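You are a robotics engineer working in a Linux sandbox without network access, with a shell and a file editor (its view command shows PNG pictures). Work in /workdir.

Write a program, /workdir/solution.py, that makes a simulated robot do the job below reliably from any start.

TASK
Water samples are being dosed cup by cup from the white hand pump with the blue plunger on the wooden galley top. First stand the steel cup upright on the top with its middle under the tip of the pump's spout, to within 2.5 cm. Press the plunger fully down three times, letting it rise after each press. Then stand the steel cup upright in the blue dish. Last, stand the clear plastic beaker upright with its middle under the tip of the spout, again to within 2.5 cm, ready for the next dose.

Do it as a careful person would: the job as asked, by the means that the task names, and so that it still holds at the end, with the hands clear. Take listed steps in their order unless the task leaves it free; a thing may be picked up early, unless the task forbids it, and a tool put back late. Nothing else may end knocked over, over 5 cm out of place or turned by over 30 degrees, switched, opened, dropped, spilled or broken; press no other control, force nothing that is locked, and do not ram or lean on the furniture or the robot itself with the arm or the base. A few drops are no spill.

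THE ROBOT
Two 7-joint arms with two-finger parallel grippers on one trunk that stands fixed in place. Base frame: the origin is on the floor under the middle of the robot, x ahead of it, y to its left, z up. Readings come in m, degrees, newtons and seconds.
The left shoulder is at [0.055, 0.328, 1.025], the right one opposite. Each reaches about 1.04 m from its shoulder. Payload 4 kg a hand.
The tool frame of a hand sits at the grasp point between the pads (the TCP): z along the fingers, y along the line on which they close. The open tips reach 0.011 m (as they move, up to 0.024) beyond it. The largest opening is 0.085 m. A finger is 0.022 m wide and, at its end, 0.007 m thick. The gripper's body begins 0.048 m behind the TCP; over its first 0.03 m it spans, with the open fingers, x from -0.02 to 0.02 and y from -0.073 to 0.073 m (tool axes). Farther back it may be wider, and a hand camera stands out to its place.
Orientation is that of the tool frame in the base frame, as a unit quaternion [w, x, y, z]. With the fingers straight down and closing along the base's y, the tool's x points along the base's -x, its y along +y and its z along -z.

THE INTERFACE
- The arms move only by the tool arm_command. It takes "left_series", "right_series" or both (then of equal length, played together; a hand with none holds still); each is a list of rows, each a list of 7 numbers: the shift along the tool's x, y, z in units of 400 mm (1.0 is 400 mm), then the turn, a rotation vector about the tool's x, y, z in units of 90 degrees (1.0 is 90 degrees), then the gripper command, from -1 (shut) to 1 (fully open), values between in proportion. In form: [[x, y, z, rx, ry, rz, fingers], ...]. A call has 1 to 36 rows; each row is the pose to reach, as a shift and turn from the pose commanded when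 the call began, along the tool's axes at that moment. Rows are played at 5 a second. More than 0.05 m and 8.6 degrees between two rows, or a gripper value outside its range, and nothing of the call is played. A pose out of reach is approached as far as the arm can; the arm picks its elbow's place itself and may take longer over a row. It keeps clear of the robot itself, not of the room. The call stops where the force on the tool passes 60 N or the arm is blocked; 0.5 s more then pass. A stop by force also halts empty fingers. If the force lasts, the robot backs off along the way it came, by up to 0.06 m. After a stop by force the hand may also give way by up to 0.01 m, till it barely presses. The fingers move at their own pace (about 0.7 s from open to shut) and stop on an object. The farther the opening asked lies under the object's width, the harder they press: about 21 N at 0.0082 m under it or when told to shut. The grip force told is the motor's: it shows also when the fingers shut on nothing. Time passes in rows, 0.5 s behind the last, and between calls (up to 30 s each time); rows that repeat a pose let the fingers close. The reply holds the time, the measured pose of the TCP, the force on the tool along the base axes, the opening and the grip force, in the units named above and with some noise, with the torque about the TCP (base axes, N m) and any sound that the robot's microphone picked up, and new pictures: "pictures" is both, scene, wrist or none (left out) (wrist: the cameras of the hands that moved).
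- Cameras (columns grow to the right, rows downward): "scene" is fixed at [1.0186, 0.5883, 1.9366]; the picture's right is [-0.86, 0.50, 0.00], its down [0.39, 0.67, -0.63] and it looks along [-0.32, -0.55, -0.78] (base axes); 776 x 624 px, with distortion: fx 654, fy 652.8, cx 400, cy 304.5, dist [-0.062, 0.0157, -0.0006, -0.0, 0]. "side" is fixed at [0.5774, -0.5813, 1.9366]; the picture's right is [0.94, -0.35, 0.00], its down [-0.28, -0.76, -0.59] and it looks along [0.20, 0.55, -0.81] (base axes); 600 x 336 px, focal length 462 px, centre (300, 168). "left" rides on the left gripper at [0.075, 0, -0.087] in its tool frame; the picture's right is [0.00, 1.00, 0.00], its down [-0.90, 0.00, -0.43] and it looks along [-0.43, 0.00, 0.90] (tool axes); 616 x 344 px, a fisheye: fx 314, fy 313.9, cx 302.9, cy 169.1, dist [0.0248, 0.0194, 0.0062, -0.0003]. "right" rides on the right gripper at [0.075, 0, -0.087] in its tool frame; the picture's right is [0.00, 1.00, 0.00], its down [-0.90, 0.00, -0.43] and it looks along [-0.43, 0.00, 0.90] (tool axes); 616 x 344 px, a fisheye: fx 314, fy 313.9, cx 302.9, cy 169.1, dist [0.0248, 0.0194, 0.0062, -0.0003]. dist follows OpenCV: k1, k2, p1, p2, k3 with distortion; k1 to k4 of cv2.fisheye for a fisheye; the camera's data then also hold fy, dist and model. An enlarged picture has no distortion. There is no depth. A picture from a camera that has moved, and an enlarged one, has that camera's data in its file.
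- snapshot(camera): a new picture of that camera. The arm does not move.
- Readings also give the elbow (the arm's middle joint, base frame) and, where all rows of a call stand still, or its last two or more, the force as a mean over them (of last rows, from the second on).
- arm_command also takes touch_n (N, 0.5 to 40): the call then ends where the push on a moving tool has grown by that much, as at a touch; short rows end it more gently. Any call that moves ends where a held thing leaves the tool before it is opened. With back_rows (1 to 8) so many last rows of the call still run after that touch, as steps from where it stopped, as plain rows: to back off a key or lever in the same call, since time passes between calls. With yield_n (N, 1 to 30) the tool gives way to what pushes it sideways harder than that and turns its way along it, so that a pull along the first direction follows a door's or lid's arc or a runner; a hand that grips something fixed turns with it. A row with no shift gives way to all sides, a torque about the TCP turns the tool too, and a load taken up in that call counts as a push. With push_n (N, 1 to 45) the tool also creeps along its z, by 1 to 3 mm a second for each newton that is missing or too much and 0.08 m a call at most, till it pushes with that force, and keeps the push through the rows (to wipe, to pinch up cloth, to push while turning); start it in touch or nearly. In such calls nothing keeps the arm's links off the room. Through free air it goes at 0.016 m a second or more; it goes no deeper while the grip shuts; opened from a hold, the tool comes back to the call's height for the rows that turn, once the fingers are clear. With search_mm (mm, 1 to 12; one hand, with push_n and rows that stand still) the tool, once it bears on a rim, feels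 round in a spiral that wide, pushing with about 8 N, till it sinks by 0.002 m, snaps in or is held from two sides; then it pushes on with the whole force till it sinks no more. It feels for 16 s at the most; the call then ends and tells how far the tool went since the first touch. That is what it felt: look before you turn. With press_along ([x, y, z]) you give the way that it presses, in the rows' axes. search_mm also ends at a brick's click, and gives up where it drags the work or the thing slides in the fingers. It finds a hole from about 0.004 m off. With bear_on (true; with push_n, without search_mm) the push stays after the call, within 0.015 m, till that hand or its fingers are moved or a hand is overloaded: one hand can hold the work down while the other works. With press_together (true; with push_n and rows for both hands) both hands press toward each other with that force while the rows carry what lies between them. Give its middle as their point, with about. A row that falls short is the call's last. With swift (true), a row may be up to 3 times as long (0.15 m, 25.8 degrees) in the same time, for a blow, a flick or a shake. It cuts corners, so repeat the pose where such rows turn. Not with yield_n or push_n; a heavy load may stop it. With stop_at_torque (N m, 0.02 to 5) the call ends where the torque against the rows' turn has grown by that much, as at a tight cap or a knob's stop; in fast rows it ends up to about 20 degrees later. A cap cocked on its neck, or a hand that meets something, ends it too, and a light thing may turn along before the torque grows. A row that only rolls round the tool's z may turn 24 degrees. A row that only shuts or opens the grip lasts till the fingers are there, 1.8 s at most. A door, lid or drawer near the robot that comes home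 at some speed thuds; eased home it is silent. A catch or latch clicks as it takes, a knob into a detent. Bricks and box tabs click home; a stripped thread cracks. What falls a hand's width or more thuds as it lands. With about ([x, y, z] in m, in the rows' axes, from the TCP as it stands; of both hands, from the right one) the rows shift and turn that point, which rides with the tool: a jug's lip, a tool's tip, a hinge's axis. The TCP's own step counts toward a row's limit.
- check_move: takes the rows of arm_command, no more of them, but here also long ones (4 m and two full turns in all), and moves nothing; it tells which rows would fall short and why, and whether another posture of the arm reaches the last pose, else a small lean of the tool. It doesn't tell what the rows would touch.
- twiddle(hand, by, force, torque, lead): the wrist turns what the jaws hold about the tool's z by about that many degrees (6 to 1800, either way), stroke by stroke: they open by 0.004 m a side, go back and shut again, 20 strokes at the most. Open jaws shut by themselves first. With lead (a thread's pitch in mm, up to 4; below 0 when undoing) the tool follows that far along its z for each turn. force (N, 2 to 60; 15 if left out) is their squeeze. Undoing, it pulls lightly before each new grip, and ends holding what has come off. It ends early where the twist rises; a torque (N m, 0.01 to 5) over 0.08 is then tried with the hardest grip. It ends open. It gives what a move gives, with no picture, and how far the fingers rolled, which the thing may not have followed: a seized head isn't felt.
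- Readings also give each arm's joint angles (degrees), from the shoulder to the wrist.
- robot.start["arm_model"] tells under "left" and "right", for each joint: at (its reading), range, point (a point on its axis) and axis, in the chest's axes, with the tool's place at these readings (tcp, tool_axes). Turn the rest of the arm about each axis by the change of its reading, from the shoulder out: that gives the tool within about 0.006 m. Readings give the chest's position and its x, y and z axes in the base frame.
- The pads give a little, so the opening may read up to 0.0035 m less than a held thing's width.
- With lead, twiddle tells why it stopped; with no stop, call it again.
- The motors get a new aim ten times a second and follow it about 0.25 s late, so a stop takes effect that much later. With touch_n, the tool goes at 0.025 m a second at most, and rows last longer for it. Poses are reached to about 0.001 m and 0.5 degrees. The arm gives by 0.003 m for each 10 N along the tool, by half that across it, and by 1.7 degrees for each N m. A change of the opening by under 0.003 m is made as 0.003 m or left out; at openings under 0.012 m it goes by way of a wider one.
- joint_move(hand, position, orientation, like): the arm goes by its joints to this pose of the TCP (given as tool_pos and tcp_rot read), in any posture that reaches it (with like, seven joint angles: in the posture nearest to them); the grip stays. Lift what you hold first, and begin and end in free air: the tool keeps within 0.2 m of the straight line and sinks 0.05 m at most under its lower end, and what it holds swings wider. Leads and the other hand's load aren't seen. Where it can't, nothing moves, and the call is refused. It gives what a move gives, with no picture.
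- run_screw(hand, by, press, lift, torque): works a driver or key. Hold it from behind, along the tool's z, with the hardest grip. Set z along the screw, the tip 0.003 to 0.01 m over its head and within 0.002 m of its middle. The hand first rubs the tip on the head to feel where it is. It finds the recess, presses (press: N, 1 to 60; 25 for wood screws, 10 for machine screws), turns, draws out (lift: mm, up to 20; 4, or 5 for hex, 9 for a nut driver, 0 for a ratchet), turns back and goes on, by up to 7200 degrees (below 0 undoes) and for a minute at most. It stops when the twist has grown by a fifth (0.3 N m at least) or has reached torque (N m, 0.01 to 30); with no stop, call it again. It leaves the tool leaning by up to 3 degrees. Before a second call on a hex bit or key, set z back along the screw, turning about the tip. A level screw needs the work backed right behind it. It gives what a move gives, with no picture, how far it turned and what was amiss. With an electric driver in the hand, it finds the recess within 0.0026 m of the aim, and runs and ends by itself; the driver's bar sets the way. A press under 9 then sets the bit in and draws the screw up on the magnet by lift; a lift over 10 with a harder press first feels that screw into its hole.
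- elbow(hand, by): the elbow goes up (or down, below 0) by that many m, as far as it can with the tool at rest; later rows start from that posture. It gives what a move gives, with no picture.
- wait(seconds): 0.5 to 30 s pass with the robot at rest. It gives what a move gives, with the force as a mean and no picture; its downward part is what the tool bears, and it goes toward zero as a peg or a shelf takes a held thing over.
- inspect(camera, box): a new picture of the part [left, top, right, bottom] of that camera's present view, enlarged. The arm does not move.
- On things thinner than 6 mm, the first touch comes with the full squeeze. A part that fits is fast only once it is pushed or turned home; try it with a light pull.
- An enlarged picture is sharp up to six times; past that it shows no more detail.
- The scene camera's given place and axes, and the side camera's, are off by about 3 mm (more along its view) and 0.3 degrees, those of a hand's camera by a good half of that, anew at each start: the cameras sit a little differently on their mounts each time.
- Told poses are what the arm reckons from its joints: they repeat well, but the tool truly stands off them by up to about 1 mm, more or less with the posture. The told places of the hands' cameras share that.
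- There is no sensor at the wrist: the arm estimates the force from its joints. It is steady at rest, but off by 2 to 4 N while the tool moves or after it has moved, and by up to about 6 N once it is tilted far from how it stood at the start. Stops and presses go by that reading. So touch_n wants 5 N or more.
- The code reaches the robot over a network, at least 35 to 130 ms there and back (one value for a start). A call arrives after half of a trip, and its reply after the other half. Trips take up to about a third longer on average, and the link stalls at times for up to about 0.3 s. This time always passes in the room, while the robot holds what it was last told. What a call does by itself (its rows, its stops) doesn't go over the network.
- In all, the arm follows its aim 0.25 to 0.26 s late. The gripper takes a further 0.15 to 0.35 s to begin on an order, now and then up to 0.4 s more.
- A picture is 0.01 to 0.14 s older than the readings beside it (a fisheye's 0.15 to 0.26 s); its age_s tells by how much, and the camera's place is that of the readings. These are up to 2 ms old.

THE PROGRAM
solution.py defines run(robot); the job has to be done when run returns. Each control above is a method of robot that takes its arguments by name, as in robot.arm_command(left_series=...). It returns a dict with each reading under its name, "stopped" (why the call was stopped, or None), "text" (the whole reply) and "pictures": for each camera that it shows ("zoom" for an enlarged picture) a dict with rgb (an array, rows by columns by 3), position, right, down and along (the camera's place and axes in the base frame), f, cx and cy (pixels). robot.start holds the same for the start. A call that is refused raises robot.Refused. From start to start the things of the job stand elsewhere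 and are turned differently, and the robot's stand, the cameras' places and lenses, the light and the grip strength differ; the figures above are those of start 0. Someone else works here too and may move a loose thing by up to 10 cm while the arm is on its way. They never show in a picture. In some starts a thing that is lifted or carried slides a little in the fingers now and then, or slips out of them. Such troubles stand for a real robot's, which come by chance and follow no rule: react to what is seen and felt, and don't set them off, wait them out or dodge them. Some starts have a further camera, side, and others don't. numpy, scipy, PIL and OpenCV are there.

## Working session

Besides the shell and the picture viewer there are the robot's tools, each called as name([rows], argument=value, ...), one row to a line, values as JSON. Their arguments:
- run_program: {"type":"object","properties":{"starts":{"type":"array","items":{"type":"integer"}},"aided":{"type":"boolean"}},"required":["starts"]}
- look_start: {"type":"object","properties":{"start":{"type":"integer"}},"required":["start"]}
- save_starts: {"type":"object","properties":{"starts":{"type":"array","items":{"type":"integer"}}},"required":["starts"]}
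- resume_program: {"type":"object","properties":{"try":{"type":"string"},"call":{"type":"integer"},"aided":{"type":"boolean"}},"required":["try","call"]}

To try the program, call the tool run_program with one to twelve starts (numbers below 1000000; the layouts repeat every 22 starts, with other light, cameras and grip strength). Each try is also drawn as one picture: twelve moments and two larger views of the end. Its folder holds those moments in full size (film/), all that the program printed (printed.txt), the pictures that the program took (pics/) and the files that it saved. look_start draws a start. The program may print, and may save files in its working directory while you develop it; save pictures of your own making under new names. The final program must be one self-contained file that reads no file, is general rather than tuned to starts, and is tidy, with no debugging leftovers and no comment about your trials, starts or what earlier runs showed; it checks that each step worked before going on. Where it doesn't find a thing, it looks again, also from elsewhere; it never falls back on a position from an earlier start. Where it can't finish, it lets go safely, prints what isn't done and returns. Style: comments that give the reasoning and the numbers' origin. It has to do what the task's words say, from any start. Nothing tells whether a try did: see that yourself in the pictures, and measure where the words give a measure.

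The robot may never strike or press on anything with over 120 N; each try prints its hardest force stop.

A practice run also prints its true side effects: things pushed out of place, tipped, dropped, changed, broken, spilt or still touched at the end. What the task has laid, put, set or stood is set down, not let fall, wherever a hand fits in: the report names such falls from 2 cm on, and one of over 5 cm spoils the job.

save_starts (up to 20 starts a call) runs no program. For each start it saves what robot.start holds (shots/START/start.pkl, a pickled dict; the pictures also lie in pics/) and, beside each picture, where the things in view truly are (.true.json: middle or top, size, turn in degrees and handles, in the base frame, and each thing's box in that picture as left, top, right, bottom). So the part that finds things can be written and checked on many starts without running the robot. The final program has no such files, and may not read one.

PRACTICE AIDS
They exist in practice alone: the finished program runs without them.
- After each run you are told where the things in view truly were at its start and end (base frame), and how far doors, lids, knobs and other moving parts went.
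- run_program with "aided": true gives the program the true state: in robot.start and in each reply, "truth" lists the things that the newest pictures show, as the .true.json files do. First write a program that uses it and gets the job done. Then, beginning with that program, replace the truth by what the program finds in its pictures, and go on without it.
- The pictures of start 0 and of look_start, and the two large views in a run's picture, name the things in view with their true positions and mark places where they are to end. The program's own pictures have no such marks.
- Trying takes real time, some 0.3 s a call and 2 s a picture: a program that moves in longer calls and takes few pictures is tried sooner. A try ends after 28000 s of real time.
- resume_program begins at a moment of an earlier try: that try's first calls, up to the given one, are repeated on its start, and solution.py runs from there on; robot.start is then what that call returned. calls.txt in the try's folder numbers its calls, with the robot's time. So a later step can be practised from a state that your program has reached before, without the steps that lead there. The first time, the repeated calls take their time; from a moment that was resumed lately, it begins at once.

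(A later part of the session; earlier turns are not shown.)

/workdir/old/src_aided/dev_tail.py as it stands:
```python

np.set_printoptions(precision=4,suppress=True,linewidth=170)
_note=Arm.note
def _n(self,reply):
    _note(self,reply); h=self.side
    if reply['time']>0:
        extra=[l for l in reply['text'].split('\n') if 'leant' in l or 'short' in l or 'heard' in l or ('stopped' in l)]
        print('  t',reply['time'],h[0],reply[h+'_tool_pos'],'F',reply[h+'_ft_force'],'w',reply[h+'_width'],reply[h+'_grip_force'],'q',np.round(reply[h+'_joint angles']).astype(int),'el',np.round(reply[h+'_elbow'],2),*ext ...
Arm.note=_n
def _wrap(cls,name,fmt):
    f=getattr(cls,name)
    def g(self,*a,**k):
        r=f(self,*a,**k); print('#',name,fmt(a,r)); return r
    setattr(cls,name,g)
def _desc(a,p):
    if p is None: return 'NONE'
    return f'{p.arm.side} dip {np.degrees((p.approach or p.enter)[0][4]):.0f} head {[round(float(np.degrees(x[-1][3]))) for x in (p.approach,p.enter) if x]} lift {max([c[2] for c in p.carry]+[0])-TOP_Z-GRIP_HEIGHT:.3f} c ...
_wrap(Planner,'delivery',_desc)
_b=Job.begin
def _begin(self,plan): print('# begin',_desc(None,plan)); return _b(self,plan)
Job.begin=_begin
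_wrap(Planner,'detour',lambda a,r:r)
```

```bash
cd /workdir; cat src/40_arm.py src/50_job.py src/dev_tail.py
```

```text
# -------------------------------------------------------------------------------------- moving

OPEN = 0.085           # the fingers' largest opening


class Arm:
    """One arm of the robot, moved by stances and postures."""

    def __init__(self, robot, side):
        self.robot, self.side = robot, side
        self.chain = Chain(robot.start, side)
        self.opening = OPEN                # as last asked of the fingers
        self.note(robot.start)
        self.settle_aim()
        self.idle = self.posture
        self.failed = []                   # plans that went wrong in the present step
        # Out of the other arm's way, the hand hangs over the place where it began.
        heading = bearing(self.pose[0] - self.chain.shoulder)
        self.rest = np.r_[self.pose[0][:2], HOVER_Z, heading, np.radians(70)]

    def note(self, reply):
        def read(name):
            return np.array(reply[f"{self.side}_{name}"], float)
        self.pose = read("tool_pos"), Rotation.from_quat(np.roll(read("tcp_rot"), -1)).as_matrix()
        self.posture = np.radians(read("joint angles"))
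        self.force, self.width, self.squeeze = map(read, ("ft_force", "width", "grip_force"))
        self.stopped, self.heard = reply["stopped"], str(reply.get("heard", ""))

    def idle_balls(self):
        centres, radii = self.chain.balls(self.idle[None])
        return centres[0], radii

    def settle_aim(self):
        """Go on from where the tool really is, so that small misses don't add up."""
        position, axes = self.aim = self.pose
        self.stance = np.r_[position, bearing(axes[:, 1]) + np.pi / 2,
                            np.arctan2(-axes[2, 2], axes[2, 0])]

    def swing(self, postures):
        """Go by the joints, in pieces of 40 degrees at most, so as to keep to the checked line."""
        for posture in postures:
            start = self.posture
            count = int(np.ceil(abs(posture - start).max() / np.radians(40) - 0.01))
            for piece in np.linspace(start, posture, count + 1)[1:]:
                tcp, tool, _, _ = self.chain.forward(piece[None])
                self.note(self.robot.joint_move(
                    hand=self.side, position=tcp[0].tolist(), like=np.degrees(piece).tolist(),
                    orientation=np.roll(Rotation.from_matrix(tool[0]).as_quat(), 1).tolist()))
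                self.settle_aim()
                if self.stopped:
                    raise Upset(self.stopped)

    def play(self, stances, **options):
        """One call with these stances as its rows; they count from the pose last commanded."""
        position, axes = self.aim
        wanted = tool_axes(stances)
        rows = np.c_[(stances[:, :3] - position) @ axes / 0.4,
                     Rotation.from_matrix(axes.T @ wanted).as_rotvec() / (np.pi / 2),
                     np.full(len(stances), 2 * self.opening / OPEN - 1)]
        self.note(self.robot.arm_command(**{f"{self.side}_series": rows.tolist()}, **options))
        self.aim, self.stance = (stances[-1, :3], wanted[-1]), stances[-1]
        if self.stopped:
            self.settle_aim()

    def move(self, stances, speed=0.15):
        """Straight moves that each start and end gently, with no joint over 35 degrees a second."""
        rows, posture, start = [], self.posture, self.stance
        for goal in stances:
            path = densify([start, goal], 0.01)
            trail = self.chain.track(posture[None], path)[0][0]
            # Rows come five a second; 0.215 m weighs a turn against a shift as densify does.
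            effort = np.max([length(np.diff(path[:, :3], axis=0)) / (speed / 5),
                             0.215 * abs(np.diff(path[:, 3:], axis=0)).max(1) / (speed / 5),
                             abs(np.diff(trail, axis=0)).max(1) / np.radians(7)], 0) + 1e-6
            count = int(np.ceil(effort.sum() * np.pi / 2))
            eased = effort.sum() * (1 - np.cos(np.linspace(0, np.pi, count + 1)[1:])) / 2
            rows += zip(*(np.interp(eased, np.r_[0, effort.cumsum()], part) for part in path.T))
            posture, start = trail[-1], path[-1]
        for chunk in np.array_split(np.array(rows), -(-len(rows) // 36)):
            self.play(chunk)
            if self.stopped:
                raise Upset(self.stopped)
        miss = length(self.pose[0] - self.aim[0])
        self.settle_aim()
        if miss > 0.01:
            raise Upset("the arm fell short")

    def feel(self, goal):
        """Go straight to a stance at 0.015 m a second, or to a touch of 6 N: the force reading
        can be 4 N off. Tells whether the hand was stopped."""
        self.play(densify([self.stance, goal], 0.003)[1:37], touch_n=6)
        return bool(self.stopped)

    def set_opening(self, opening):
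        if opening != self.opening:
            self.opening = opening
            self.play(np.array([self.stance] * 3))

    def grasp(self, vessel):
        """Shut on a vessel, then ask for just 0.004 m under its width. That presses as hard, but
        should the vessel slip, the fingers don't follow it up and flick it over."""
        self.set_opening(0)
        if not 2 * vessel.foot < self.width < 2 * vessel.rim + 0.002:
            raise Upset(f"the fingers shut to {self.width:.3f} m, not on the {vessel}")
        self.set_opening(self.width - 0.004)

    def grips(self):
        """A grip presses with about 20 N; fingers that have got to their opening, with none."""
        return self.opening < OPEN and self.squeeze > 5

    def wait(self, seconds):
        self.note(self.robot.wait(seconds=seconds))


# ------------------------------------------------------------------------------------- the job

PRESSES = 3
ATTEMPTS = 45          # an undisturbed job takes 5 to 8; the rest are for slips and moved things
REGRIPS = 6            # after so many, a vessel that has slid a little is carried on as it is
PLACED = 0.012         # of the 0.025 m that's allowed under the spout; the rest is for the eyes
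LEG = 0.1              # a vessel is carried so far between two looks,
CARRY_SPEED = 0.06     # and so slowly (m/s) that the dose lies still and a slip doesn't tip it
UNDER_SPOUT, IN_DISH = Goal(PUMP), Goal(DISH)


def cut_into_legs(stances):
    """A way in legs that each end after 0.04 m or more, as lists of stances."""
    legs, path = [[]], densify(stances, LEG)
    last = path[0]
    for stance in path[1:]:
        legs[-1].append(stance)
        if length(stance[:3] - last[:3]) > 0.04:
            legs.append([])
            last = stance
    return [leg for leg in legs if leg]


class Job:
    """The task as a loop: clear the hand, look, and do the first step that's still undone."""

    def __init__(self, robot):
        self.robot = robot
        self.arms = [Arm(robot, side) for side in ("right", "left")]
        self.eyes = Eyes(robot, self.arms)
        self.places = self.eyes.places
        self.planner = Planner(self.arms, self.places)
        self.arm = self.plan = None        # the arm that is out over the top, and its plan
        self.low = False                   # whether its hand is down among the things
        self.held = None                   # the vessel between its fingers
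        self.unsure = set()                # things that have to be seen before going on
        self.slipped = set()               # vessels that have fallen and not been set down since
        self.presses = self.regrips = 0

    def steps_left(self):
        """What is still to do, in the task's order, in words and as something to call."""
        dosing = self.presses < PRESSES
        steps = [(dosing and not self.stands(CUP, UNDER_SPOUT), "stand the cup under the spout",
                  lambda: self.bring(CUP, UNDER_SPOUT)),
                 (dosing, f"press the plunger ({self.presses} of {PRESSES} done)", self.dose),
                 (dosing or not self.stands(CUP, IN_DISH), "stand the cup in the dish",
                  lambda: self.bring(CUP, IN_DISH)),
                 (dosing or not self.stands(BEAKER, UNDER_SPOUT),
                  "stand the beaker under the spout", lambda: self.bring(BEAKER, UNDER_SPOUT))]
        return [step[1:] for step in steps if step[0]]

    def stands(self, vessel, goal):
        """Whether a vessel has been seen standing at a goal since it was last set down."""
        if {vessel, goal.kind} - set(self.places) or vessel in self.unsure | self.slipped:
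            return False
        if goal.kind == DISH:              # a cup that is farther out leans on the wall
            return within(self.places[vessel], self.places[DISH], DISH_HALF - vessel.foot)
        return apart(self.places[vessel], goal.place(self.places)) < PLACED

    def run(self):
        self.survey()
        for _ in range(ATTEMPTS):
            try:
                self.clear_hand()
                if self.unsure:
                    self.seek(min(self.unsure, key=THINGS.index))
                elif self.steps_left():
                    self.steps_left()[0][1]()
                else:
                    return
            except Moved:
                pass
            except (Upset, self.robot.Refused) as upset:
                print(f"Planning anew: {upset}.")
                if self.plan:
                    self.plan.arm.failed.append(self.plan)
        raise GiveUp("too much has gone wrong")

    # Looking

    def survey(self):
        """Find the top and its things. Raised hands see more of it, and hide other parts."""
        pictures = self.robot.start["pictures"]
        for _ in range(3):
            self.eyes.survey(pictures)
            if TOP in self.places:
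                self.unsure = set(THINGS) - set(self.places)
                return
            for arm in self.arms:
                arm.move([shifted(arm.stance, up=0.07)])
                arm.idle = arm.posture
            pictures = {name: self.eyes.picture(name) for name in pictures}
        raise GiveUp(f"the {TOP} is nowhere to be seen")

    def look(self, wide=True):
        seen = self.eyes.look(self.arm, self.held, wide)
        self.unsure -= set(seen)
        return seen

    def seek(self, thing):
        """Look for a thing from one place after another."""
        for plan in self.planner.lookouts(thing):
            self.begin(plan)
            if thing in self.look():
                return
        raise GiveUp(f"the {thing} is nowhere to be seen standing")

    # Getting a hand to its work and away again

    def begin(self, plan):
        """Bring an arm to the start of a plan, once the other one is out of the way."""
        if self.arm not in (None, plan.arm):
            idle = self.arm
            self.swing(idle, self.planner.best_posture(idle, [idle.rest, idle.rest])[0])
            idle.idle = idle.posture
        self.arm, self.plan = plan.arm, plan
        if abs(plan.posture - plan.arm.posture).max() > 0.1:
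            self.swing(plan.arm, plan.posture)
        plan.arm.move(plan.approach[:1])

    def swing(self, arm, posture):
        way = posture is not None and self.planner.swing(arm, posture)
        if not way:
            raise Upset(f"the {arm.side} arm has no clear way")
        arm.swing(way)

    def clear_hand(self):
        """Put down what is still held, take the hand up out of the way, and look from there."""
        if self.held:
            self.arm.wait(1.5)             # should it have slipped, it comes to rest meanwhile
            if self.arm.grips():
                self.put_aside()
            elif self.arm.opening < OPEN:
                self.slipped.add(self.held)
            self.let_go()
        if self.low:
            self.arm.set_opening(OPEN)
            self.arm.move([self.planner.way_up(self.arm)])
            self.low = False
            self.look()

    def let_go(self):
        """Open and back off. The vessel has to be seen again, and so has the cup."""
        arm, vessel = self.arm, self.held
        arm.set_opening(OPEN)
        spot = held_pose(arm.stance)[:2]
        self.eyes.expect(vessel, lifted(spot, floor_at(spot, self.places)))
        self.held = None
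        self.unsure.add(vessel)
        arm.move([near_stance(arm.stance)], 0.06)
        self.look(wide=False)
        self.unsure |= {vessel, CUP}

    # Moving a vessel

    def bring(self, vessel, goal):
        plan = self.planner.transfer(vessel, goal)
        if plan is None:
            detour = self.planner.detour(vessel, goal)
            if detour is None:
                raise GiveUp(f"there is no clear way to take the {vessel} to the {goal.kind}")
            vessel, goal = detour
            plan = self.planner.transfer(vessel, goal)
        self.take(vessel, plan)
        self.deliver(vessel, goal)
        self.arm.failed.clear()

    def take(self, vessel, plan):
        """Close in by stages, aiming anew at each, since the vessel may be moved meanwhile."""
        arm, planned = plan.arm, plan.approach[-1]
        self.begin(plan)
        grip = self.aim_at(vessel, planned)
        self.low = True
        arm.move([0.3 * hover_stance(grip) + 0.7 * near_stance(grip)])     # still over its rim
        arm.move([near_stance(self.aim_at(vessel, planned))], 0.08)
        grip = self.aim_at(vessel, planned)
        self.held = vessel
        arm.move([near_stance(grip), grip], 0.05)
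        arm.grasp(vessel)
        self.eyes.note_grip(arm, vessel)

    def aim_at(self, vessel, planned):
        """The stance to grip a vessel where it's now seen, as long as the plan holds for that."""
        self.eyes.expect(vessel, self.places[vessel])
        if vessel not in self.look(wide=not self.low):
            self.unsure.add(vessel)
            raise Upset(f"the {vessel} isn't to be seen from here")
        pose = self.places[vessel]
        grip = grip_stance(pose, TOP_Z + pose[2], *planned[3:])
        gap = self.planner.hand_gap(self.arm, [self.arm.stance, near_stance(grip), grip], [vessel])
        if apart(grip, planned) > 0.015 or gap < MARGIN / 2:
            raise Moved
        return grip

    def deliver(self, vessel, goal):
        """Carry the held vessel leg by leg, watching the way and the grip, and set it down."""
        arm, known = self.arm, None
        for _ in range(ATTEMPTS):
            if not known or any(change(thing, self.places[thing], known[thing]) > MARGIN
                                for thing in THINGS if thing != vessel):
                way = self.planner.delivery(arm, vessel, goal)
                if way is None:
                    raise Upset(f"there is no clear way on for the {vessel}")
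                known, legs = dict(self.places), cut_into_legs([arm.stance] + way[:-1])
            if not legs:
                break
            arm.move(legs.pop(0), CARRY_SPEED)
            self.look()
            arm.wait(0.5)                  # for a new reading of the grip: the look took time
            if not arm.grips():
                raise Upset(f"the {vessel} has slipped out")
            if legs and self.regrips < REGRIPS and self.eyes.has_slid(arm, vessel) \
                    and self.planner.room_below(arm, vessel) > 2 * MARGIN:
                self.regrips += 1
                raise Upset(f"the {vessel} has slid in the fingers")
        # Lowered from over the dish, it would meet the wall 0.031 m early; a slide is less.
        if self.lower(way[-1]) > 0.027:
            arm.move(way[-2:-1], CARRY_SPEED)
            raise Upset(f"the {vessel} came down on something")
        self.let_go()

    def put_aside(self):
        """Lower the held vessel where it is or, with no room there, on the nearest free spot."""
        arm, vessel = self.arm, self.held
        if self.planner.room_below(arm, vessel) < 0:
            ways = (self.planner.delivery(arm, vessel, Goal(TOP, spot))
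                    for spot in self.planner.free_spots(vessel)[:12])
            way = next(filter(None, ways), None)
            if way:
                arm.move(way[:-1], CARRY_SPEED)
        self.lower(standing(arm.stance))

    def lower(self, stand):
        """Lower the held vessel by feel till it stands; returns how much too early that was.

        An early touch counts once it's felt again at the same height: the vessel then hangs low.
        """
        arm = self.arm
        for _ in range(4):
            before = arm.stance[2]
            touched = arm.feel(shifted(stand, up=-0.012))
            if not arm.grips():
                raise Upset(f"the {self.held} has slipped out")
            if not touched or arm.stance[2] < stand[2] + 0.004 or arm.stance[2] > before - 0.002:
                break
        self.slipped.discard(self.held)
        return arm.stance[2] - stand[2]

    # Pumping

    def dose(self):
        """Press the plunger, as often as is left, while the cup is seen under the spout."""
        plan = self.planner.pressing()
        if plan is None:
            raise GiveUp(f"there is no clear way to the {CAP}")
        arm, watch = plan.arm, plan.approach[0]
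        self.begin(plan)
        self.watch_pump()
        while self.presses < PRESSES and self.stands(CUP, UNDER_SPOUT):
            over = shifted(press_stance(self.places[PUMP], *watch[3:]), up=PRESS_CLEAR)
            arm.set_opening(0)
            self.low = True
            arm.move([over])
            self.look()
            if self.stands(CUP, UNDER_SPOUT):
                self.press(over)
            arm.move([watch])
            self.low = False
            arm.set_opening(OPEN)          # shut, the fingers hide the cup from the hand's camera
            self.watch_pump()
        arm.failed.clear()

    def watch_pump(self):
        """See the cup, and wait for the plunger to have risen."""
        for _ in range(5):
            self.unsure.add(CUP)
            if CUP not in self.look():
                raise Upset(f"the {CUP} isn't to be seen from here")
            if not self.eyes.plunger_is_down(self.arm):
                return
            self.arm.wait(2)
        raise GiveUp(f"the {CAP} doesn't rise")

    def press(self, over):
        """One full stroke: to the pump's click, or to its depth against the spring's force.

        That force is some 20 N, under which the outstretched arm gives by about 0.024 m.
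        """
        arm, rest = self.arm, self.arm.force[2]
        bottom = shifted(over, up=-PRESS_CLEAR - STROKE)
        for give in (0.024, 0.032, 0.04):
            aim = shifted(bottom, up=-give)
            arm.play(np.vstack([densify([arm.stance, aim], 0.008)[1:], [aim] * 3]))
            push = arm.force[2] - rest
            down = "click" in arm.heard or (push > 10 and arm.pose[0][2] < bottom[2] + 0.001)
            if down or arm.stopped or not 10 < push < 40:
                break
        self.presses += down
        arm.move([over], 0.08)
        if not down:
            raise Upset(f"the {CAP} didn't go fully down")


def run(robot):
    job = Job(robot)
    try:
        job.run()
        print("Done: the dosed cup stands in the dish and the beaker under the spout.")
    except (GiveUp, Upset, robot.Refused) as reason:
        print(f"Stopping, since {reason}.")
        with contextlib.suppress(Upset, robot.Refused):
            job.clear_hand()
        print("Not done:", "; ".join(words for words, _ in job.steps_left()))


# ---- development logging
import pickle, traceback
np.set_printoptions(precision=4,suppress=True,linewidth=200)
_LOG=open('log.txt','w'); _T={}; _S={'t':0,'n':0}
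_NAMES={CUP:'steel cup',BEAKER:'mixing beaker',DISH:'weighing dish',PUMP:'galley pump plunger'}
def _log(*a): print(*a,file=_LOG,flush=True)
_print=print
def print(*a,**k):
    _print(*a,**k)
    if 'file' not in k: _log('>>>',*a)
_note=Arm.note
def _n(self,reply):
    _note(self,reply); h=self.side; _S['t']=reply['time']
    for t in reply.get('truth') or []: _T[t['name']]=dict(t,t=reply['time'])
Arm.note=_n
def _pic(self,name):
    reply=self.robot.snapshot(camera=name)
    for t in reply.get('truth') or []: _T[t['name']]=dict(t,t=_S['t'])
    self.latest[name]=reply['pictures'][name]; return self.latest[name]
Eyes.picture=_pic
def _after(cls,name,fmt):
    f=getattr(cls,name)
    def g(self,*a,**k):
        try: r=f(self,*a,**k)
        except Exception as e: _log(f'{_S["t"]:6.1f}',name,'RAISES',repr(e)); raise
        m=fmt(self,a,r)
        if m: _log(f'{_S["t"]:6.1f}',name,m)
        return r
    setattr(cls,name,g)
def _st(s): return f'[{s[0]:.4f} {s[1]:.4f} {s[2]:.4f} h{np.degrees(s[3]):.0f} d{np.degrees(s[4]):.1f}]'
def _arm(a): return f'{a.side[0]} {_st(a.stance)} miss {length(a.pose[0]-a.aim[0])*1000:.1f} F {a.force} w {a.width:.4f} g {a.squeeze:.0f} q {np.degrees(a.posture).round().astype(int)} {a.heard} {(a.stopped or "")[:90]}'
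_after(Arm,'play',lambda s,a,r:f'{len(a[0])} '+_arm(s))
_after(Arm,'swing',lambda s,a,r:_arm(s))
def _tr(th):
    t=_T.get(_NAMES[th]); return t
def _look(s,a,r):
    o=[]; arm_=a[0]
    for th in THINGS:
        if th not in s.places: continue
        f=r.get(th); t=_tr(th); e=''
        if t: e=f' e{apart(np.array(t["centre"]),s.places[th])*1000:.0f}'+(f' tilt{t["tilt"]}' if t.get('tilt') else '')+(f' dz{(t["centre"][2]-th.height/2-arm_.stance[2]+GRIP_HEIGHT)*1000:.0f}' if th==a[1] else '')+('' if t['t']==_S['t'] else '?')
        o.append(f'{str(th)[-4:]} {s.places[th][0]:.3f},{s.places[th][1]:.3f} '+('held' if th==a[1] else f'{f.view.name[:2]}{f.evidence:.2f}' if f else '-')+e)
    arm=a[0]; _S['n']+=1
    pickle.dump(dict(pics={k:s.latest[k] for k in [arm.side]+s.fixed*bool(a[2])},truth=[t for t in _T.values() if t['t']==_S['t']],stance=arm.stance,pose=arm.pose,side=arm.side,held=a[1] and a[1].name,width=arm.width,posture=arm.posture,places={str(k):v for k,v in s.places.items()},in_hand=s.in_hand),open(f'look{_S["n"]:03d}.pkl','wb'))
    return f'#{_S["n"]} '+' | '.join(o)
_after(Eyes,'look',_look)
_after(Eyes,'survey',lambda s,a,r:{str(k):v for k,v in s.places.items()})
_after(Eyes,'has_slid',lambda s,a,r:r and 'SLID')
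_after(Eyes,'note_grip',lambda s,a,r:str(s.in_hand))
_after(Eyes,'plunger_is_down',lambda s,a,r:r and 'DOWN')
_after(Planner,'delivery',lambda s,a,r:' '.join(map(_st,r)) if r else 'NONE')
_after(Planner,'detour',lambda s,a,r:str(r))
_after(Job,'lower',lambda s,a,r:f'early {r*1000:.1f}')
_after(Job,'aim_at',lambda s,a,r:_st(r))
_b=Job.begin
def _begin(self,p): _log('== begin',p.arm.side,*map(_st,p.approach),'carry',*map(_st,p.carry),f'cost {p.cost:.2f} q',np.degrees(p.posture).round()); return _b(self,p)
Job.begin=_begin
_run=run
def run(robot):
    try: _run(robot)
    except Exception: print(traceback.format_exc()[-700:])
    print('robot time',_S['t'],'looks',_S['n'])
```

run_program(starts=[129,123,126,121,110,4,5,132], aided=true)

```text
start 129: the program ran to its end; ended at 269 s after 222 calls; force stops 0; side effects: none; picture: runs/021_start129/film.png
truly, at the start (base frame, m): steel cup middle [0.665, -0.017, 0.94], turned -91.0 degrees; galley top top [0.78, 0.02, 0.9], turned -90.0 degrees; galley pump plunger middle [0.96, -0.3, 1.084], slid to -0.0 (shut 0.0, open 0.03); weighing dish middle [0.844, 0.204, 0.917], turned -38.0 degrees; mixing beaker middle [0.784, -0.037, 0.938], turned -102.0 degrees; filter cleaning crank middle [0.443, -0.568, 1.125], turned to 0.0 degrees (shut 0.0, open 360.0)
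truly, at the end (base frame, m): steel cup middle [0.847, 0.203, 0.944], turned -107.0 degrees; galley top top [0.78, 0.02, 0.9], turned -90.0 degrees; galley pump plunger middle [0.96, -0.3, 1.084], slid to -0.0 (shut 0.0, open 0.03); weighing dish middle [0.844, 0.204, 0.917], turned -38.0 degrees; mixing beaker middle [0.861, -0.302, 0.938], turned -134.0 degrees; cross screwdriver middle [0.776, -0.514, 0.955], turned -176.0 degrees; filter cleaning crank middle [0.443, -0.568, 1.125], turned to 0.0 degrees (shut 0.0, open 360.0); spanner middle [0.807, -0.61, 0.944], turned 175.0 degrees
truly, parts that move: galley pump plunger slides from 0 (shut) to 30 (open) mm: -0 at the start, -0 to 30 on the way, -0 at the end; filter cleaning crank turns from 0 (shut) to 360 (open) degrees: 0 at the start, 0 to 0 on the way, 0 at the end; cutlery drawer slides from 0 (shut) to 320 (open) mm: 0 at the start, 0 to 0 on the way, 0 at the end; galley side flap turns from 0 (shut) to 90 (open) degrees: -0 at the start, -0 to -0 on the way, -0 at the end
Planning anew: the clear beaker has slid in the fingers.
Done: the dosed cup stands in the dish and the beaker under the spout.
robot time 268.3 looks 44

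start 123: the program ran to its end; ended at 280 s after 243 calls; force stops 0; side effects: none; picture: runs/021_start123/film.png
truly, at the start (base frame, m): steel cup middle [0.779, 0.064, 0.94], turned 89.0 degrees; galley top top [0.78, 0.02, 0.9], turned -90.0 degrees; galley pump plunger middle [0.96, -0.3, 1.084], slid to -0.0 (shut 0.0, open 0.03); weighing dish middle [0.719, 0.23, 0.917], turned 87.0 degrees; mixing beaker middle [0.697, -0.122, 0.938], turned -24.0 degrees; filter cleaning crank middle [0.443, -0.568, 1.125], turned to 0.0 degrees (shut 0.0, open 360.0)
truly, at the end (base frame, m): steel cup middle [0.719, 0.229, 0.944], turned 96.0 degrees; galley top top [0.78, 0.02, 0.9], turned -90.0 degrees; galley pump plunger middle [0.96, -0.3, 1.084], slid to -0.0 (shut 0.0, open 0.03); weighing dish middle [0.719, 0.23, 0.917], turned 87.0 degrees; mixing beaker middle [0.863, -0.297, 0.938], turned -49.0 degrees; cross screwdriver middle [0.776, -0.514, 0.955], turned -176.0 degrees; filter cleaning crank middle [0.443, -0.568, 1.125], turned to 0.0 degrees (shut 0.0, open 360.0); spanner middle [0.807, -0.61, 0.944], turned 175.0 degrees
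truly, parts that move: galley pump plunger slides from 0 (shut) to 30 (open) mm: -0 at the start, -0 to 30 on the way, -0 at the end; filter cleaning crank turns from 0 (shut) to 360 (open) degrees: 0 at the start, 0 to 0 on the way, 0 at the end; cutlery drawer slides from 0 (shut) to 320 (open) mm: 0 at the start, 0 to 0 on the way, 0 at the end; galley side flap turns from 0 (shut) to 90 (open) degrees: -0 at the start, -0 to -0 on the way, -0 at the end
Planning anew: the steel cup has slid in the fingers.
Planning anew: the steel cup has slid in the fingers.
Done: the dosed cup stands in the dish and the beaker under the spout.
robot time 279.8 looks 49

start 126: the program ran to its end; ended at 279 s after 230 calls; force stops 0; side effects: none; picture: runs/021_start126/film.png
truly, at the start (base frame, m): steel cup middle [0.883, 0.192, 0.94], turned 2.0 degrees; galley top top [0.78, 0.02, 0.9], turned -90.0 degrees; galley pump plunger middle [0.96, -0.3, 1.084], slid to -0.0 (shut 0.0, open 0.03); weighing dish middle [0.719, 0.245, 0.917], turned -104.0 degrees; mixing beaker middle [0.866, -0.151, 0.938], turned -118.0 degrees; filter cleaning crank middle [0.443, -0.568, 1.125], turned to 0.0 degrees (shut 0.0, open 360.0)
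truly, at the end (base frame, m): steel cup middle [0.72, 0.245, 0.944], turned 26.0 degrees; galley top top [0.78, 0.02, 0.9], turned -90.0 degrees; galley pump plunger middle [0.96, -0.3, 1.084], slid to -0.0 (shut 0.0, open 0.03); weighing dish middle [0.719, 0.245, 0.917], turned -104.0 degrees; mixing beaker middle [0.86, -0.3, 0.938], turned -118.0 degrees; cross screwdriver middle [0.776, -0.514, 0.955], turned -176.0 degrees; filter cleaning crank middle [0.443, -0.568, 1.125], turned to 0.0 degrees (shut 0.0, open 360.0); spanner middle [0.807, -0.61, 0.944], turned 175.0 degrees; tape measure middle [0.696, -0.692, 0.973], turned 175.0 degrees
truly, parts that move: galley pump plunger slides from 0 (shut) to 30 (open) mm: -0 at the start, -0 to 30 on the way, -0 at the end; filter cleaning crank turns from 0 (shut) to 360 (open) degrees: 0 at the start, 0 to 0 on the way, 0 at the end; cutlery drawer slides from 0 (shut) to 320 (open) mm: 0 at the start, 0 to 0 on the way, 0 at the end; galley side flap turns from 0 (shut) to 90 (open) degrees: -0 at the start, -0 to -0 on the way, -0 at the end
Planning anew: the steel cup has slid in the fingers.
Done: the dosed cup stands in the dish and the beaker under the spout.
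robot time 278.8 looks 46

start 121: the program ran to its end; ended at 300 s after 250 calls; force stops 0; side effects: none; picture: runs/021_start121/film.png
truly, at the start (base frame, m): steel cup middle [0.612, 0.011, 0.94], turned 24.0 degrees; galley top top [0.78, 0.02, 0.9], turned -90.0 degrees; galley pump plunger middle [0.96, -0.3, 1.084], slid to -0.0 (shut 0.0, open 0.03); weighing dish middle [0.779, 0.012, 0.917], turned -21.0 degrees; mixing beaker middle [0.587, -0.12, 0.938], turned 76.0 degrees; filter cleaning crank middle [0.443, -0.568, 1.125], turned to 0.0 degrees (shut 0.0, open 360.0); dust extractor start button middle [-0.02, -0.494, 1.11], slid to -0.0 (shut 0.0, open 0.005)
truly, at the end (base frame, m): steel cup middle [0.779, 0.012, 0.944], turned 34.0 degrees; galley top top [0.78, 0.02, 0.9], turned -90.0 degrees; galley pump plunger middle [0.96, -0.3, 1.084], slid to -0.0 (shut 0.0, open 0.03); weighing dish middle [0.779, 0.012, 0.917], turned -21.0 degrees; mixing beaker middle [0.86, -0.3, 0.938], turned 65.0 degrees; cross screwdriver middle [0.776, -0.514, 0.955], turned -176.0 degrees; filter cleaning crank middle [0.443, -0.568, 1.125], turned to 0.0 degrees (shut 0.0, open 360.0); spanner middle [0.807, -0.61, 0.944], turned 175.0 degrees
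truly, parts that move: galley pump plunger slides from 0 (shut) to 30 (open) mm: -0 at the start, -0 to 30 on the way, -0 at the end; filter cleaning crank turns from 0 (shut) to 360 (open) degrees: 0 at the start, 0 to 0 on the way, 0 at the end; dust extractor start button slides from 0 (shut) to 5 (open) mm: -0 at the start, -0 to -0 on the way, -0 at the end; cutlery drawer slides from 0 (shut) to 320 (open) mm: 0 at the start, 0 to 0 on the way, 0 at the end
Planning anew: the steel cup has slid in the fingers.
Planning anew: the steel cup has slid in the fingers.
Done: the dosed cup stands in the dish and the beaker under the spout.
robot time 299.3 looks 50

start 110: the program ran to its end; ended at 249 s after 204 calls; force stops 0; side effects: none; picture: runs/021_start110/film.png
truly, at the start (base frame, m): steel cup middle [0.862, 0.055, 0.94], turned -42.0 degrees; galley top top [0.78, 0.07, 0.9], turned -90.0 degrees; galley pump plunger middle [0.96, -0.25, 1.084], slid to -0.0 (shut 0.0, open 0.03); weighing dish middle [0.708, 0.257, 0.917], turned -115.0 degrees; mixing beaker middle [0.611, 0.057, 0.938], turned -175.0 degrees; filter cleaning crank middle [0.443, -0.518, 1.125], turned to 0.0 degrees (shut 0.0, open 360.0)
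truly, at the end (base frame, m): steel cup middle [0.71, 0.256, 0.944], turned -15.0 degrees; galley top top [0.78, 0.07, 0.9], turned -90.0 degrees; galley pump plunger middle [0.96, -0.25, 1.084], slid to -0.0 (shut 0.0, open 0.03); weighing dish middle [0.708, 0.257, 0.917], turned -115.0 degrees; mixing beaker middle [0.863, -0.247, 0.938], turned 136.0 degrees; cross screwdriver middle [0.776, -0.464, 0.955], turned -176.0 degrees; filter cleaning crank middle [0.443, -0.518, 1.125], turned to 0.0 degrees (shut 0.0, open 360.0); spanner middle [0.807, -0.56, 0.944], turned 175.0 degrees; tape measure middle [0.696, -0.642, 0.973], turned 175.0 degrees
truly, parts that move: galley pump plunger slides from 0 (shut) to 30 (open) mm: -0 at the start, -0 to 30 on the way, -0 at the end; filter cleaning crank turns from 0 (shut) to 360 (open) degrees: 0 at the start, 0 to 0 on the way, 0 at the end; cutlery drawer slides from 0 (shut) to 320 (open) mm: 0 at the start, 0 to 0 on the way, 0 at the end; galley side flap turns from 0 (shut) to 90 (open) degrees: -0 at the start, -0 to -0 on the way, -0 at the end
Done: the dosed cup stands in the dish and the beaker under the spout.
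robot time 248.5 looks 40

start 4: the program ran to its end; ended at 220 s after 197 calls; force stops 0; side effects: none; picture: runs/021_start4/film.png
truly, at the start (base frame, m): steel cup middle [0.916, 0.032, 0.94], turned -96.0 degrees; galley top top [0.78, 0.02, 0.9], turned -90.0 degrees; galley pump plunger middle [0.96, -0.3, 1.084], slid to -0.0 (shut 0.0, open 0.03); weighing dish middle [0.831, 0.244, 0.917], turned -59.0 degrees; mixing beaker middle [0.613, -0.128, 0.938], turned 41.0 degrees; filter cleaning crank middle [0.443, -0.568, 1.125], turned to 0.0 degrees (shut 0.0, open 360.0); dust extractor start button middle [-0.02, -0.494, 1.11], slid to -0.0 (shut 0.0, open 0.005)
truly, at the end (base frame, m): steel cup middle [0.835, 0.245, 0.944], turned -67.0 degrees; galley top top [0.78, 0.02, 0.9], turned -90.0 degrees; galley pump plunger middle [0.96, -0.3, 1.084], slid to -0.0 (shut 0.0, open 0.03); weighing dish middle [0.831, 0.244, 0.917], turned -59.0 degrees; mixing beaker middle [0.859, -0.297, 0.938], turned 12.0 degrees; cross screwdriver middle [0.776, -0.514, 0.955], turned -176.0 degrees; filter cleaning crank middle [0.443, -0.568, 1.125], turned to 0.0 degrees (shut 0.0, open 360.0); spanner middle [0.807, -0.61, 0.944], turned 175.0 degrees
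truly, parts that move: galley pump plunger slides from 0 (shut) to 30 (open) mm: -0 at the start, -0 to 30 on the way, -0 at the end; filter cleaning crank turns from 0 (shut) to 360 (open) degrees: 0 at the start, 0 to 0 on the way, 0 at the end; dust extractor start button slides from 0 (shut) to 5 (open) mm: -0 at the start, -0 to -0 on the way, -0 at the end; cutlery drawer slides from 0 (shut) to 320 (open) mm: 0 at the start, 0 to 0 on the way, 0 at the end; galley side flap turns from 0 (shut) to 90 (open) degrees: -0 at the start, -0 to -0 on the way, -0 at the end
Done: the dosed cup stands in the dish and the beaker under the spout.
robot time 220.3 looks 39

start 5: the program ran to its end; ended at 212 s after 182 calls; force stops 0; side effects: none; picture: runs/021_start5/film.png
truly, at the start (base frame, m): steel cup middle [0.724, 0.036, 0.94], turned 20.0 degrees; galley top top [0.78, 0.02, 0.9], turned -90.0 degrees; galley pump plunger middle [0.96, -0.3, 1.084], slid to -0.0 (shut 0.0, open 0.03); weighing dish middle [0.926, -0.034, 0.917], turned -94.0 degrees; mixing beaker middle [0.751, -0.306, 0.938], turned 175.0 degrees; filter cleaning crank middle [0.443, -0.568, 1.125], turned to 0.0 degrees (shut 0.0, open 360.0); dust extractor start button middle [-0.02, -0.494, 1.11], slid to -0.0 (shut 0.0, open 0.005)
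truly, at the end (base frame, m): steel cup middle [0.925, -0.033, 0.944], turned -4.0 degrees; galley top top [0.78, 0.02, 0.9], turned -90.0 degrees; galley pump plunger middle [0.96, -0.3, 1.084], slid to -0.0 (shut 0.0, open 0.03); weighing dish middle [0.926, -0.034, 0.917], turned -94.0 degrees; mixing beaker middle [0.864, -0.303, 0.938], turned 175.0 degrees; cross screwdriver middle [0.776, -0.514, 0.955], turned -176.0 degrees; filter cleaning crank middle [0.443, -0.568, 1.125], turned to 0.0 degrees (shut 0.0, open 360.0); spanner middle [0.807, -0.61, 0.944], turned 175.0 degrees
truly, parts that move: galley pump plunger slides from 0 (shut) to 30 (open) mm: -0 at the start, -0 to 30 on the way, -0 at the end; filter cleaning crank turns from 0 (shut) to 360 (open) degrees: 0 at the start, 0 to 0 on the way, 0 at the end; dust extractor start button slides from 0 (shut) to 5 (open) mm: -0 at the start, -0 to -0 on the way, -0 at the end; cutlery drawer slides from 0 (shut) to 320 (open) mm: 0 at the start, 0 to 0 on the way, 0 at the end
Done: the dosed cup stands in the dish and the beaker under the spout.
robot time 211.2 looks 36

start 132: the program ran to its end; ended at 279 s after 248 calls; force stops 0; side effects: none; picture: runs/021_start132/film.png
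truly, at the start (base frame, m): steel cup middle [0.862, 0.055, 0.94], turned -42.0 degrees; galley top top [0.78, 0.07, 0.9], turned -90.0 degrees; galley pump plunger middle [0.96, -0.25, 1.084], slid to -0.0 (shut 0.0, open 0.03); weighing dish middle [0.708, 0.257, 0.917], turned -115.0 degrees; mixing beaker middle [0.611, 0.057, 0.938], turned -175.0 degrees; filter cleaning crank middle [0.443, -0.518, 1.125], turned to 0.0 degrees (shut 0.0, open 360.0)
truly, at the end (base frame, m): steel cup middle [0.711, 0.257, 0.944], turned -36.0 degrees; galley top top [0.78, 0.07, 0.9], turned -90.0 degrees; galley pump plunger middle [0.96, -0.25, 1.084], slid to -0.0 (shut 0.0, open 0.03); weighing dish middle [0.708, 0.257, 0.917], turned -115.0 degrees; mixing beaker middle [0.862, -0.248, 0.938], turned 129.0 degrees; cross screwdriver middle [0.776, -0.464, 0.955], turned -176.0 degrees; filter cleaning crank middle [0.443, -0.518, 1.125], turned to 0.0 degrees (shut 0.0, open 360.0)
truly, parts that move: galley pump plunger slides from 0 (shut) to 30 (open) mm: -0 at the start, -0 to 30 on the way, -0 at the end; filter cleaning crank turns from 0 (shut) to 360 (open) degrees: 0 at the start, 0 to 0 on the way, 0 at the end; cutlery drawer slides from 0 (shut) to 320 (open) mm: 0 at the start, 0 to 0 on the way, 0 at the end; galley side flap turns from 0 (shut) to 90 (open) degrees: -0 at the start, -0 to -0 on the way, -0 at the end
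Planning anew: the steel cup has slid in the fingers.
Planning anew: the clear beaker has slid in the fingers.
Done: the dosed cup stands in the dish and the beaker under the spout.
robot time 278.6 looks 50
```

```bash
cd /workdir; for s in 129 123 126 121 132; do echo "=== $s"; grep -v " play " runs/021_start$s/log.txt | grep -E "held|SLID|early|note_grip|>>>" | sed -E 's/pump [0-9.,-]+ [a-z0-9.-]+( e[0-9?]+)? \| //; s/dish [0-9.,-]+ [a-z0-9.-]+( e[0-9?]+)? \| //' | cut -c1-170; done
```

```text
=== 129
  32.1 note_grip [ 0.0041 -0.0002 -0.004 ]
  35.9 look #4  cup 0.642,-0.095 held e3 dz-1 | aker 0.780,-0.039 ri0.99 e5
  40.6 look #5  cup 0.712,-0.164 held e3 dz-1 | aker 0.782,-0.040 ri0.93 e4
  45.7 look #6  cup 0.784,-0.233 held e2 dz-1 | aker 0.782,-0.040 sc1.00 e4
  50.4 look #7  cup 0.853,-0.303 held e3 dz-1 | aker 0.782,-0.040 sc1.00 e4
  54.0 lower early 0.7
 136.2 note_grip [ 0.004  -0.0016 -0.0015]
 139.8 look #20  cup 0.802,-0.241 held e4 dz0 | aker 0.782,-0.040 sc1.00 e4
 144.2 look #21  cup 0.750,-0.179 held e4 dz0 | aker 0.782,-0.040 sc1.00 e4
 148.5 look #22  cup 0.700,-0.117 held e4 dz1 | aker 0.782,-0.040 ri0.77 e4
 152.9 look #23  cup 0.648,-0.055 held e4 dz0 | aker 0.780,-0.038 ri0.87 e4
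 157.6 look #24  cup 0.706,0.021 held e4 dz-0 | aker 0.782,-0.038 sc1.00 e2
 162.4 look #25  cup 0.764,0.097 held e4 tilt1 dz0 | aker 0.781,-0.038 sc1.00 e3
 165.8 look #26  cup 0.764,0.096 held e4 dz1 | aker 0.784,-0.037 sc1.00 e0
 169.7 look #27  cup 0.804,0.149 held e4 dz1 | aker 0.781,-0.038 sc1.00 e3
 173.6 look #28  cup 0.844,0.200 held e3 tilt1 dz0 | aker 0.781,-0.038 sc1.00 e3
 180.2 lower early 0.2
 208.0 note_grip [ 0.003  -0.0001 -0.0045]
 211.6 look #34  cup 0.843,0.203 sc0.97 e4 | aker 0.785,-0.117 held e2 dz-0
 216.0 look #35  cup 0.843,0.203 sc0.97 e4 | aker 0.787,-0.197 held e3 dz0
 220.9 look #36  cup 0.843,0.203 sc0.97 e4 | aker 0.791,-0.276 held e4 dz-12
 222.4 has_slid SLID
>>> Planning anew: the clear beaker has slid in the fingers.
 225.8 lower early 12.8
 254.3 note_grip [ 0.0043  0.0001 -0.0045]
 257.5 look #42  cup 0.843,0.203 sc0.97 e4 | aker 0.859,-0.301 held e2 dz-1
 261.1 lower early 0.7
>>> Done: the dosed cup stands in the dish and the beaker under the spout.
>>> robot time 268.3 looks 44
=== 123
  33.3 note_grip [-0.0006  0.0002  0.0009]
  37.4 look #4  cup 0.829,-0.020 held e1 dz-13 | aker 0.697,-0.124 sc0.68 e2
  38.9 has_slid SLID
>>> Planning anew: the steel cup has slid in the fingers.
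  42.5 lower early 12.5
  64.6 note_grip [-0.0025  0.0007  0.0028]
  67.9 look #10  cup 0.893,-0.055 held e0 dz1 | aker 0.697,-0.124 sc0.84 e2
  72.9 look #11  cup 0.882,-0.138 held e1 dz-13 | aker 0.697,-0.124 sc0.57 e2
  74.6 has_slid SLID
>>> Planning anew: the steel cup has slid in the fingers.
  78.0 lower early 12.9
 100.6 note_grip [-0.0019  0.0007  0.0043]
 104.0 look #17  cup 0.873,-0.218 held e1 dz-1 | aker 0.696,-0.124 si0.93 e2
 108.2 look #18  cup 0.862,-0.300 held e1 dz-1 | aker 0.696,-0.124 si1.00 e2
 111.8 lower early 0.7
 192.5 note_grip [-0.0006 -0.0013  0.0041]
 196.9 look #31  cup 0.839,-0.211 held e2 dz0 | aker 0.697,-0.123 si1.00 e1
 201.6 look #32  cup 0.814,-0.122 held e1 dz1 | aker 0.697,-0.123 sc0.31 e1
 206.2 look #33  cup 0.791,-0.035 held e1 dz-0 | aker 0.697,-0.123 sc0.73 e1
 210.6 look #34  cup 0.769,0.042 held e2 dz-0 | aker 0.697,-0.125 sc0.94 e3
 214.8 look #35  cup 0.749,0.118 held e1 tilt1 dz-0 | aker 0.697,-0.124 sc0.99 e2
 217.9 look #36  cup 0.749,0.119 held e1 tilt1 dz-0 | aker 0.697,-0.124 sc0.97 e2
 221.5 look #37  cup 0.733,0.174 held e1 tilt1 dz-1 | aker 0.697,-0.124 sc0.99 e2
 225.1 look #38  cup 0.720,0.230 held e0 tilt1 dz-1 | aker 0.697,-0.124 sc0.99 e2
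 231.1 lower early 0.4
 256.0 note_grip [ 0.0031  0.0005 -0.0001]
 258.9 look #44  cup 0.719,0.229 sc1.00 e0 | aker 0.737,-0.166 held e2 dz-0
 262.4 look #45  cup 0.719,0.229 sc1.00 e0 | aker 0.779,-0.209 held e2 dz-1
 265.9 look #46  cup 0.719,0.229 sc1.00 e0 | aker 0.820,-0.254 held e2 dz-1
 269.5 look #47  cup 0.719,0.229 sc1.00 e0 | aker 0.862,-0.297 held e2 dz-2
 273.0 lower early 1.1
>>> Done: the dosed cup stands in the dish and the beaker under the spout.
>>> robot time 279.8 looks 49
=== 126
  34.1 note_grip [ 0.0027  0.0003 -0.0014]
  38.3 look #4  cup 0.839,0.112 held e0 dz1 | aker 0.866,-0.148 sc1.00 e3
  43.2 look #5  cup 0.794,0.031 held e1 dz0 | aker 0.866,-0.147 sc1.00 e4
  48.1 look #6  cup 0.751,-0.052 held e0 dz0 | aker 0.866,-0.149 sc1.00 e2
  53.6 look #7  cup 0.707,-0.133 held e8 tilt2 dz-12 | aker 0.865,-0.150 ri1.00 e1
  55.2 has_slid SLID
>>> Planning anew: the steel cup has slid in the fingers.
  58.6 lower early 12.5
  93.9 note_grip [ 0.0029  0.0004 -0.0013]
  97.1 look #13  cup 0.726,-0.191 held e1 tilt1 dz-0 | aker 0.865,-0.152 ri1.00 e1
 101.3 look #14  cup 0.740,-0.253 held e1 tilt3 dz-1 | aker 0.864,-0.153 ri1.00 e3
 105.5 look #15  cup 0.799,-0.276 held e1 tilt3 dz-1 | aker 0.864,-0.153 sc1.00 e3
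 109.6 look #16  cup 0.859,-0.298 held e2 tilt2 dz-2 | aker 0.864,-0.153 sc1.00 e3
 113.2 lower early 1.1
 188.6 note_grip [ 0.0023 -0.0001 -0.0021]
 192.0 look #29  cup 0.817,-0.265 held e1 dz-1 | aker 0.866,-0.154 ri0.78 e3
 195.8 look #30  cup 0.777,-0.232 held e1 dz-1 | aker 0.865,-0.151 ri0.82 e1
 200.5 look #31  cup 0.767,-0.143 held e1 dz-1 | aker 0.866,-0.150 sc0.99 e1
 205.2 look #32  cup 0.756,-0.053 held e1 dz-1 | aker 0.866,-0.149 ri0.88 e2
 209.9 look #33  cup 0.745,0.036 held e2 dz-1 | aker 0.866,-0.150 sc1.00 e1
 214.7 look #34  cup 0.733,0.125 held e1 tilt2 dz-0 | aker 0.866,-0.151 sc1.00 e0
 218.3 look #35  cup 0.734,0.125 held e0 tilt2 dz-0 | aker 0.866,-0.150 sc1.00 e1
 222.2 look #36  cup 0.726,0.184 held e1 tilt2 dz0 | aker 0.866,-0.150 sc1.00 e1
 226.2 look #37  cup 0.719,0.244 held e1 tilt2 dz2 | aker 0.866,-0.150 sc1.00 e1
 232.7 lower early 0.7
 258.4 note_grip [ 0.002  -0.0003 -0.0024]
 262.4 look #43  cup 0.719,0.244 sc0.96 e2 | aker 0.804,-0.222 held e0 dz-0
 267.4 look #44  cup 0.719,0.244 sc0.96 e2 | aker 0.861,-0.300 held e1 dz0
 271.3 lower early -0.2
>>> Done: the dosed cup stands in the dish and the beaker under the spout.
>>> robot time 278.8 looks 46
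=== 121
  36.9 note_grip [ 0.0014 -0.0005 -0.0002]
  40.3 look #4  cup 0.627,-0.011 held e3 dz-1 | aker 0.586,-0.120 si0.60 e2
  45.4 look #5  cup 0.691,-0.088 held e2 dz-1 | aker 0.586,-0.120 sc0.57 e2
  48.9 look #6  cup 0.690,-0.089 held e3 tilt1 dz-2 | aker 0.586,-0.120 - e2
  53.2 look #7  cup 0.734,-0.144 held e2 tilt1 dz-1 | aker 0.586,-0.120 sc0.71 e2
  58.1 look #8  cup 0.796,-0.222 held e2 tilt1 dz-2 | aker 0.586,-0.120 sc0.99 e2
  62.8 look #9  cup 0.857,-0.298 held e5 tilt1 dz-13 | aker 0.586,-0.120 sc1.00 e2
  65.8 lower early 10.9
 143.8 note_grip [ 0.0012 -0.0019  0.0006]
 147.6 look #22  cup 0.804,-0.229 held e5 dz-14 | aker 0.586,-0.120 sc0.97 e2
 149.1 has_slid SLID
>>> Planning anew: the steel cup has slid in the fingers.
 152.5 lower early 14.2
 179.1 note_grip [-0.0012  0.0015  0.0017]
 183.1 look #28  cup 0.859,-0.160 held e2 tilt3 dz5 | aker 0.586,-0.120 sc0.98 e2
 187.6 look #29  cup 0.911,-0.092 held e4 tilt4 dz4 | aker 0.586,-0.120 sc0.99 e2
 191.3 look #30  cup 0.865,-0.057 held e3 tilt3 dz5 | aker 0.586,-0.120 sc0.99 e2
 194.7 look #31  cup 0.866,-0.058 held e2 tilt3 dz7 | aker 0.586,-0.120 sc0.98 e2
 196.3 has_slid SLID
>>> Planning anew: the steel cup has slid in the fingers.
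 203.4 lower early -6.1
 225.9 note_grip [-0.0006  0.0015  0.0006]
 228.3 look #37  cup 0.866,-0.057 held e2 dz0 | aker 0.586,-0.120 sc0.98 e2
 232.0 look #38  cup 0.823,-0.023 held e1 dz-1 | aker 0.586,-0.120 sc0.98 e2
 235.7 look #39  cup 0.779,0.010 held e2 dz-0 | aker 0.586,-0.120 sc0.99 e2
 242.0 lower early 0.1
 272.3 note_grip [ 0.0013 -0.0008 -0.0012]
 276.1 look #45  cup 0.779,0.010 sc0.96 e2 | aker 0.654,-0.166 held e1 dz-0
 280.4 look #46  cup 0.779,0.010 sc0.96 e2 | aker 0.722,-0.211 held e1 tilt1 dz0
 284.7 look #47  cup 0.779,0.010 sc0.96 e2 | aker 0.790,-0.256 held e2 dz-1
 289.0 look #48  cup 0.779,0.010 sc0.96 e2 | aker 0.857,-0.301 held e2 dz-0
 292.5 lower early 0.6
>>> Done: the dosed cup stands in the dish and the beaker under the spout.
>>> robot time 299.3 looks 50
=== 132
  32.2 note_grip [-0.0015  0.0001  0.0011]
  36.0 look #4  cup 0.843,-0.030 held e2 dz-12 | aker 0.611,0.057 si0.99 e0
  37.6 has_slid SLID
>>> Planning anew: the steel cup has slid in the fingers.
  41.0 lower early 12.2
  73.7 note_grip [ 0.002  -0.     -0.0026]
  77.6 look #10  cup 0.821,-0.125 held e1 dz-1 | aker 0.614,0.059 sc1.00 e3
  82.1 look #11  cup 0.801,-0.222 held e2 dz-1 | aker 0.614,0.059 sc1.00 e3
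  85.7 look #12  cup 0.863,-0.250 held e1 dz-1 | aker 0.614,0.059 sc1.00 e3
  88.9 lower early 0.9
 157.0 note_grip [-0.0012  0.0006  0.0009]
 161.8 look #25  cup 0.784,-0.190 held e2 dz-0 | aker 0.614,0.059 sc1.00 e3
 165.9 look #26  cup 0.771,-0.110 held e2 dz-1 | aker 0.614,0.059 sc0.82 e3
 169.9 look #27  cup 0.758,-0.031 held e2 dz-0 | aker 0.614,0.059 si0.99 e3
 174.1 look #28  cup 0.745,0.048 held e2 dz-0 | aker 0.614,0.059 si0.50 e3
 178.3 look #29  cup 0.733,0.129 held e2 dz-0 | aker 0.614,0.059 sc0.45 e3
 181.6 look #30  cup 0.733,0.128 held e2 dz-0 | aker 0.614,0.059 sc0.67 e3
 185.4 look #31  cup 0.722,0.193 held e2 tilt1 dz-0 | aker 0.614,0.061 sc1.00 e5
 189.6 look #32  cup 0.712,0.258 held e2 dz-1 | aker 0.614,0.060 sc1.00 e4
 195.6 lower early 0.3
 218.0 note_grip [ 0.0002 -0.     -0.0028]
 221.5 look #38  cup 0.713,0.258 sc1.00 e2 | aker 0.639,-0.005 held e3 dz-1
 225.3 look #39  cup 0.713,0.258 sc1.00 e2 | aker 0.665,-0.069 held e3 dz-1
 229.0 look #40  cup 0.713,0.258 sc1.00 e2 | aker 0.691,-0.133 held e3 dz-1
 232.9 look #41  cup 0.713,0.258 sc1.00 e2 | aker 0.748,-0.172 held e3 dz-1
 236.8 look #42  cup 0.713,0.258 sc1.00 e2 | aker 0.806,-0.210 held e9 dz-12
 238.1 has_slid SLID
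>>> Planning anew: the clear beaker has slid in the fingers.
 241.4 lower early 12.7
 265.6 note_grip [ 0.0014 -0.0001 -0.0031]
 268.7 look #48  cup 0.713,0.258 sc1.00 e2 | aker 0.862,-0.249 held e2 dz-1
 271.9 lower early 1.2
>>> Done: the dosed cup stands in the dish and the beaker under the spout.
>>> robot time 278.6 looks 50
```

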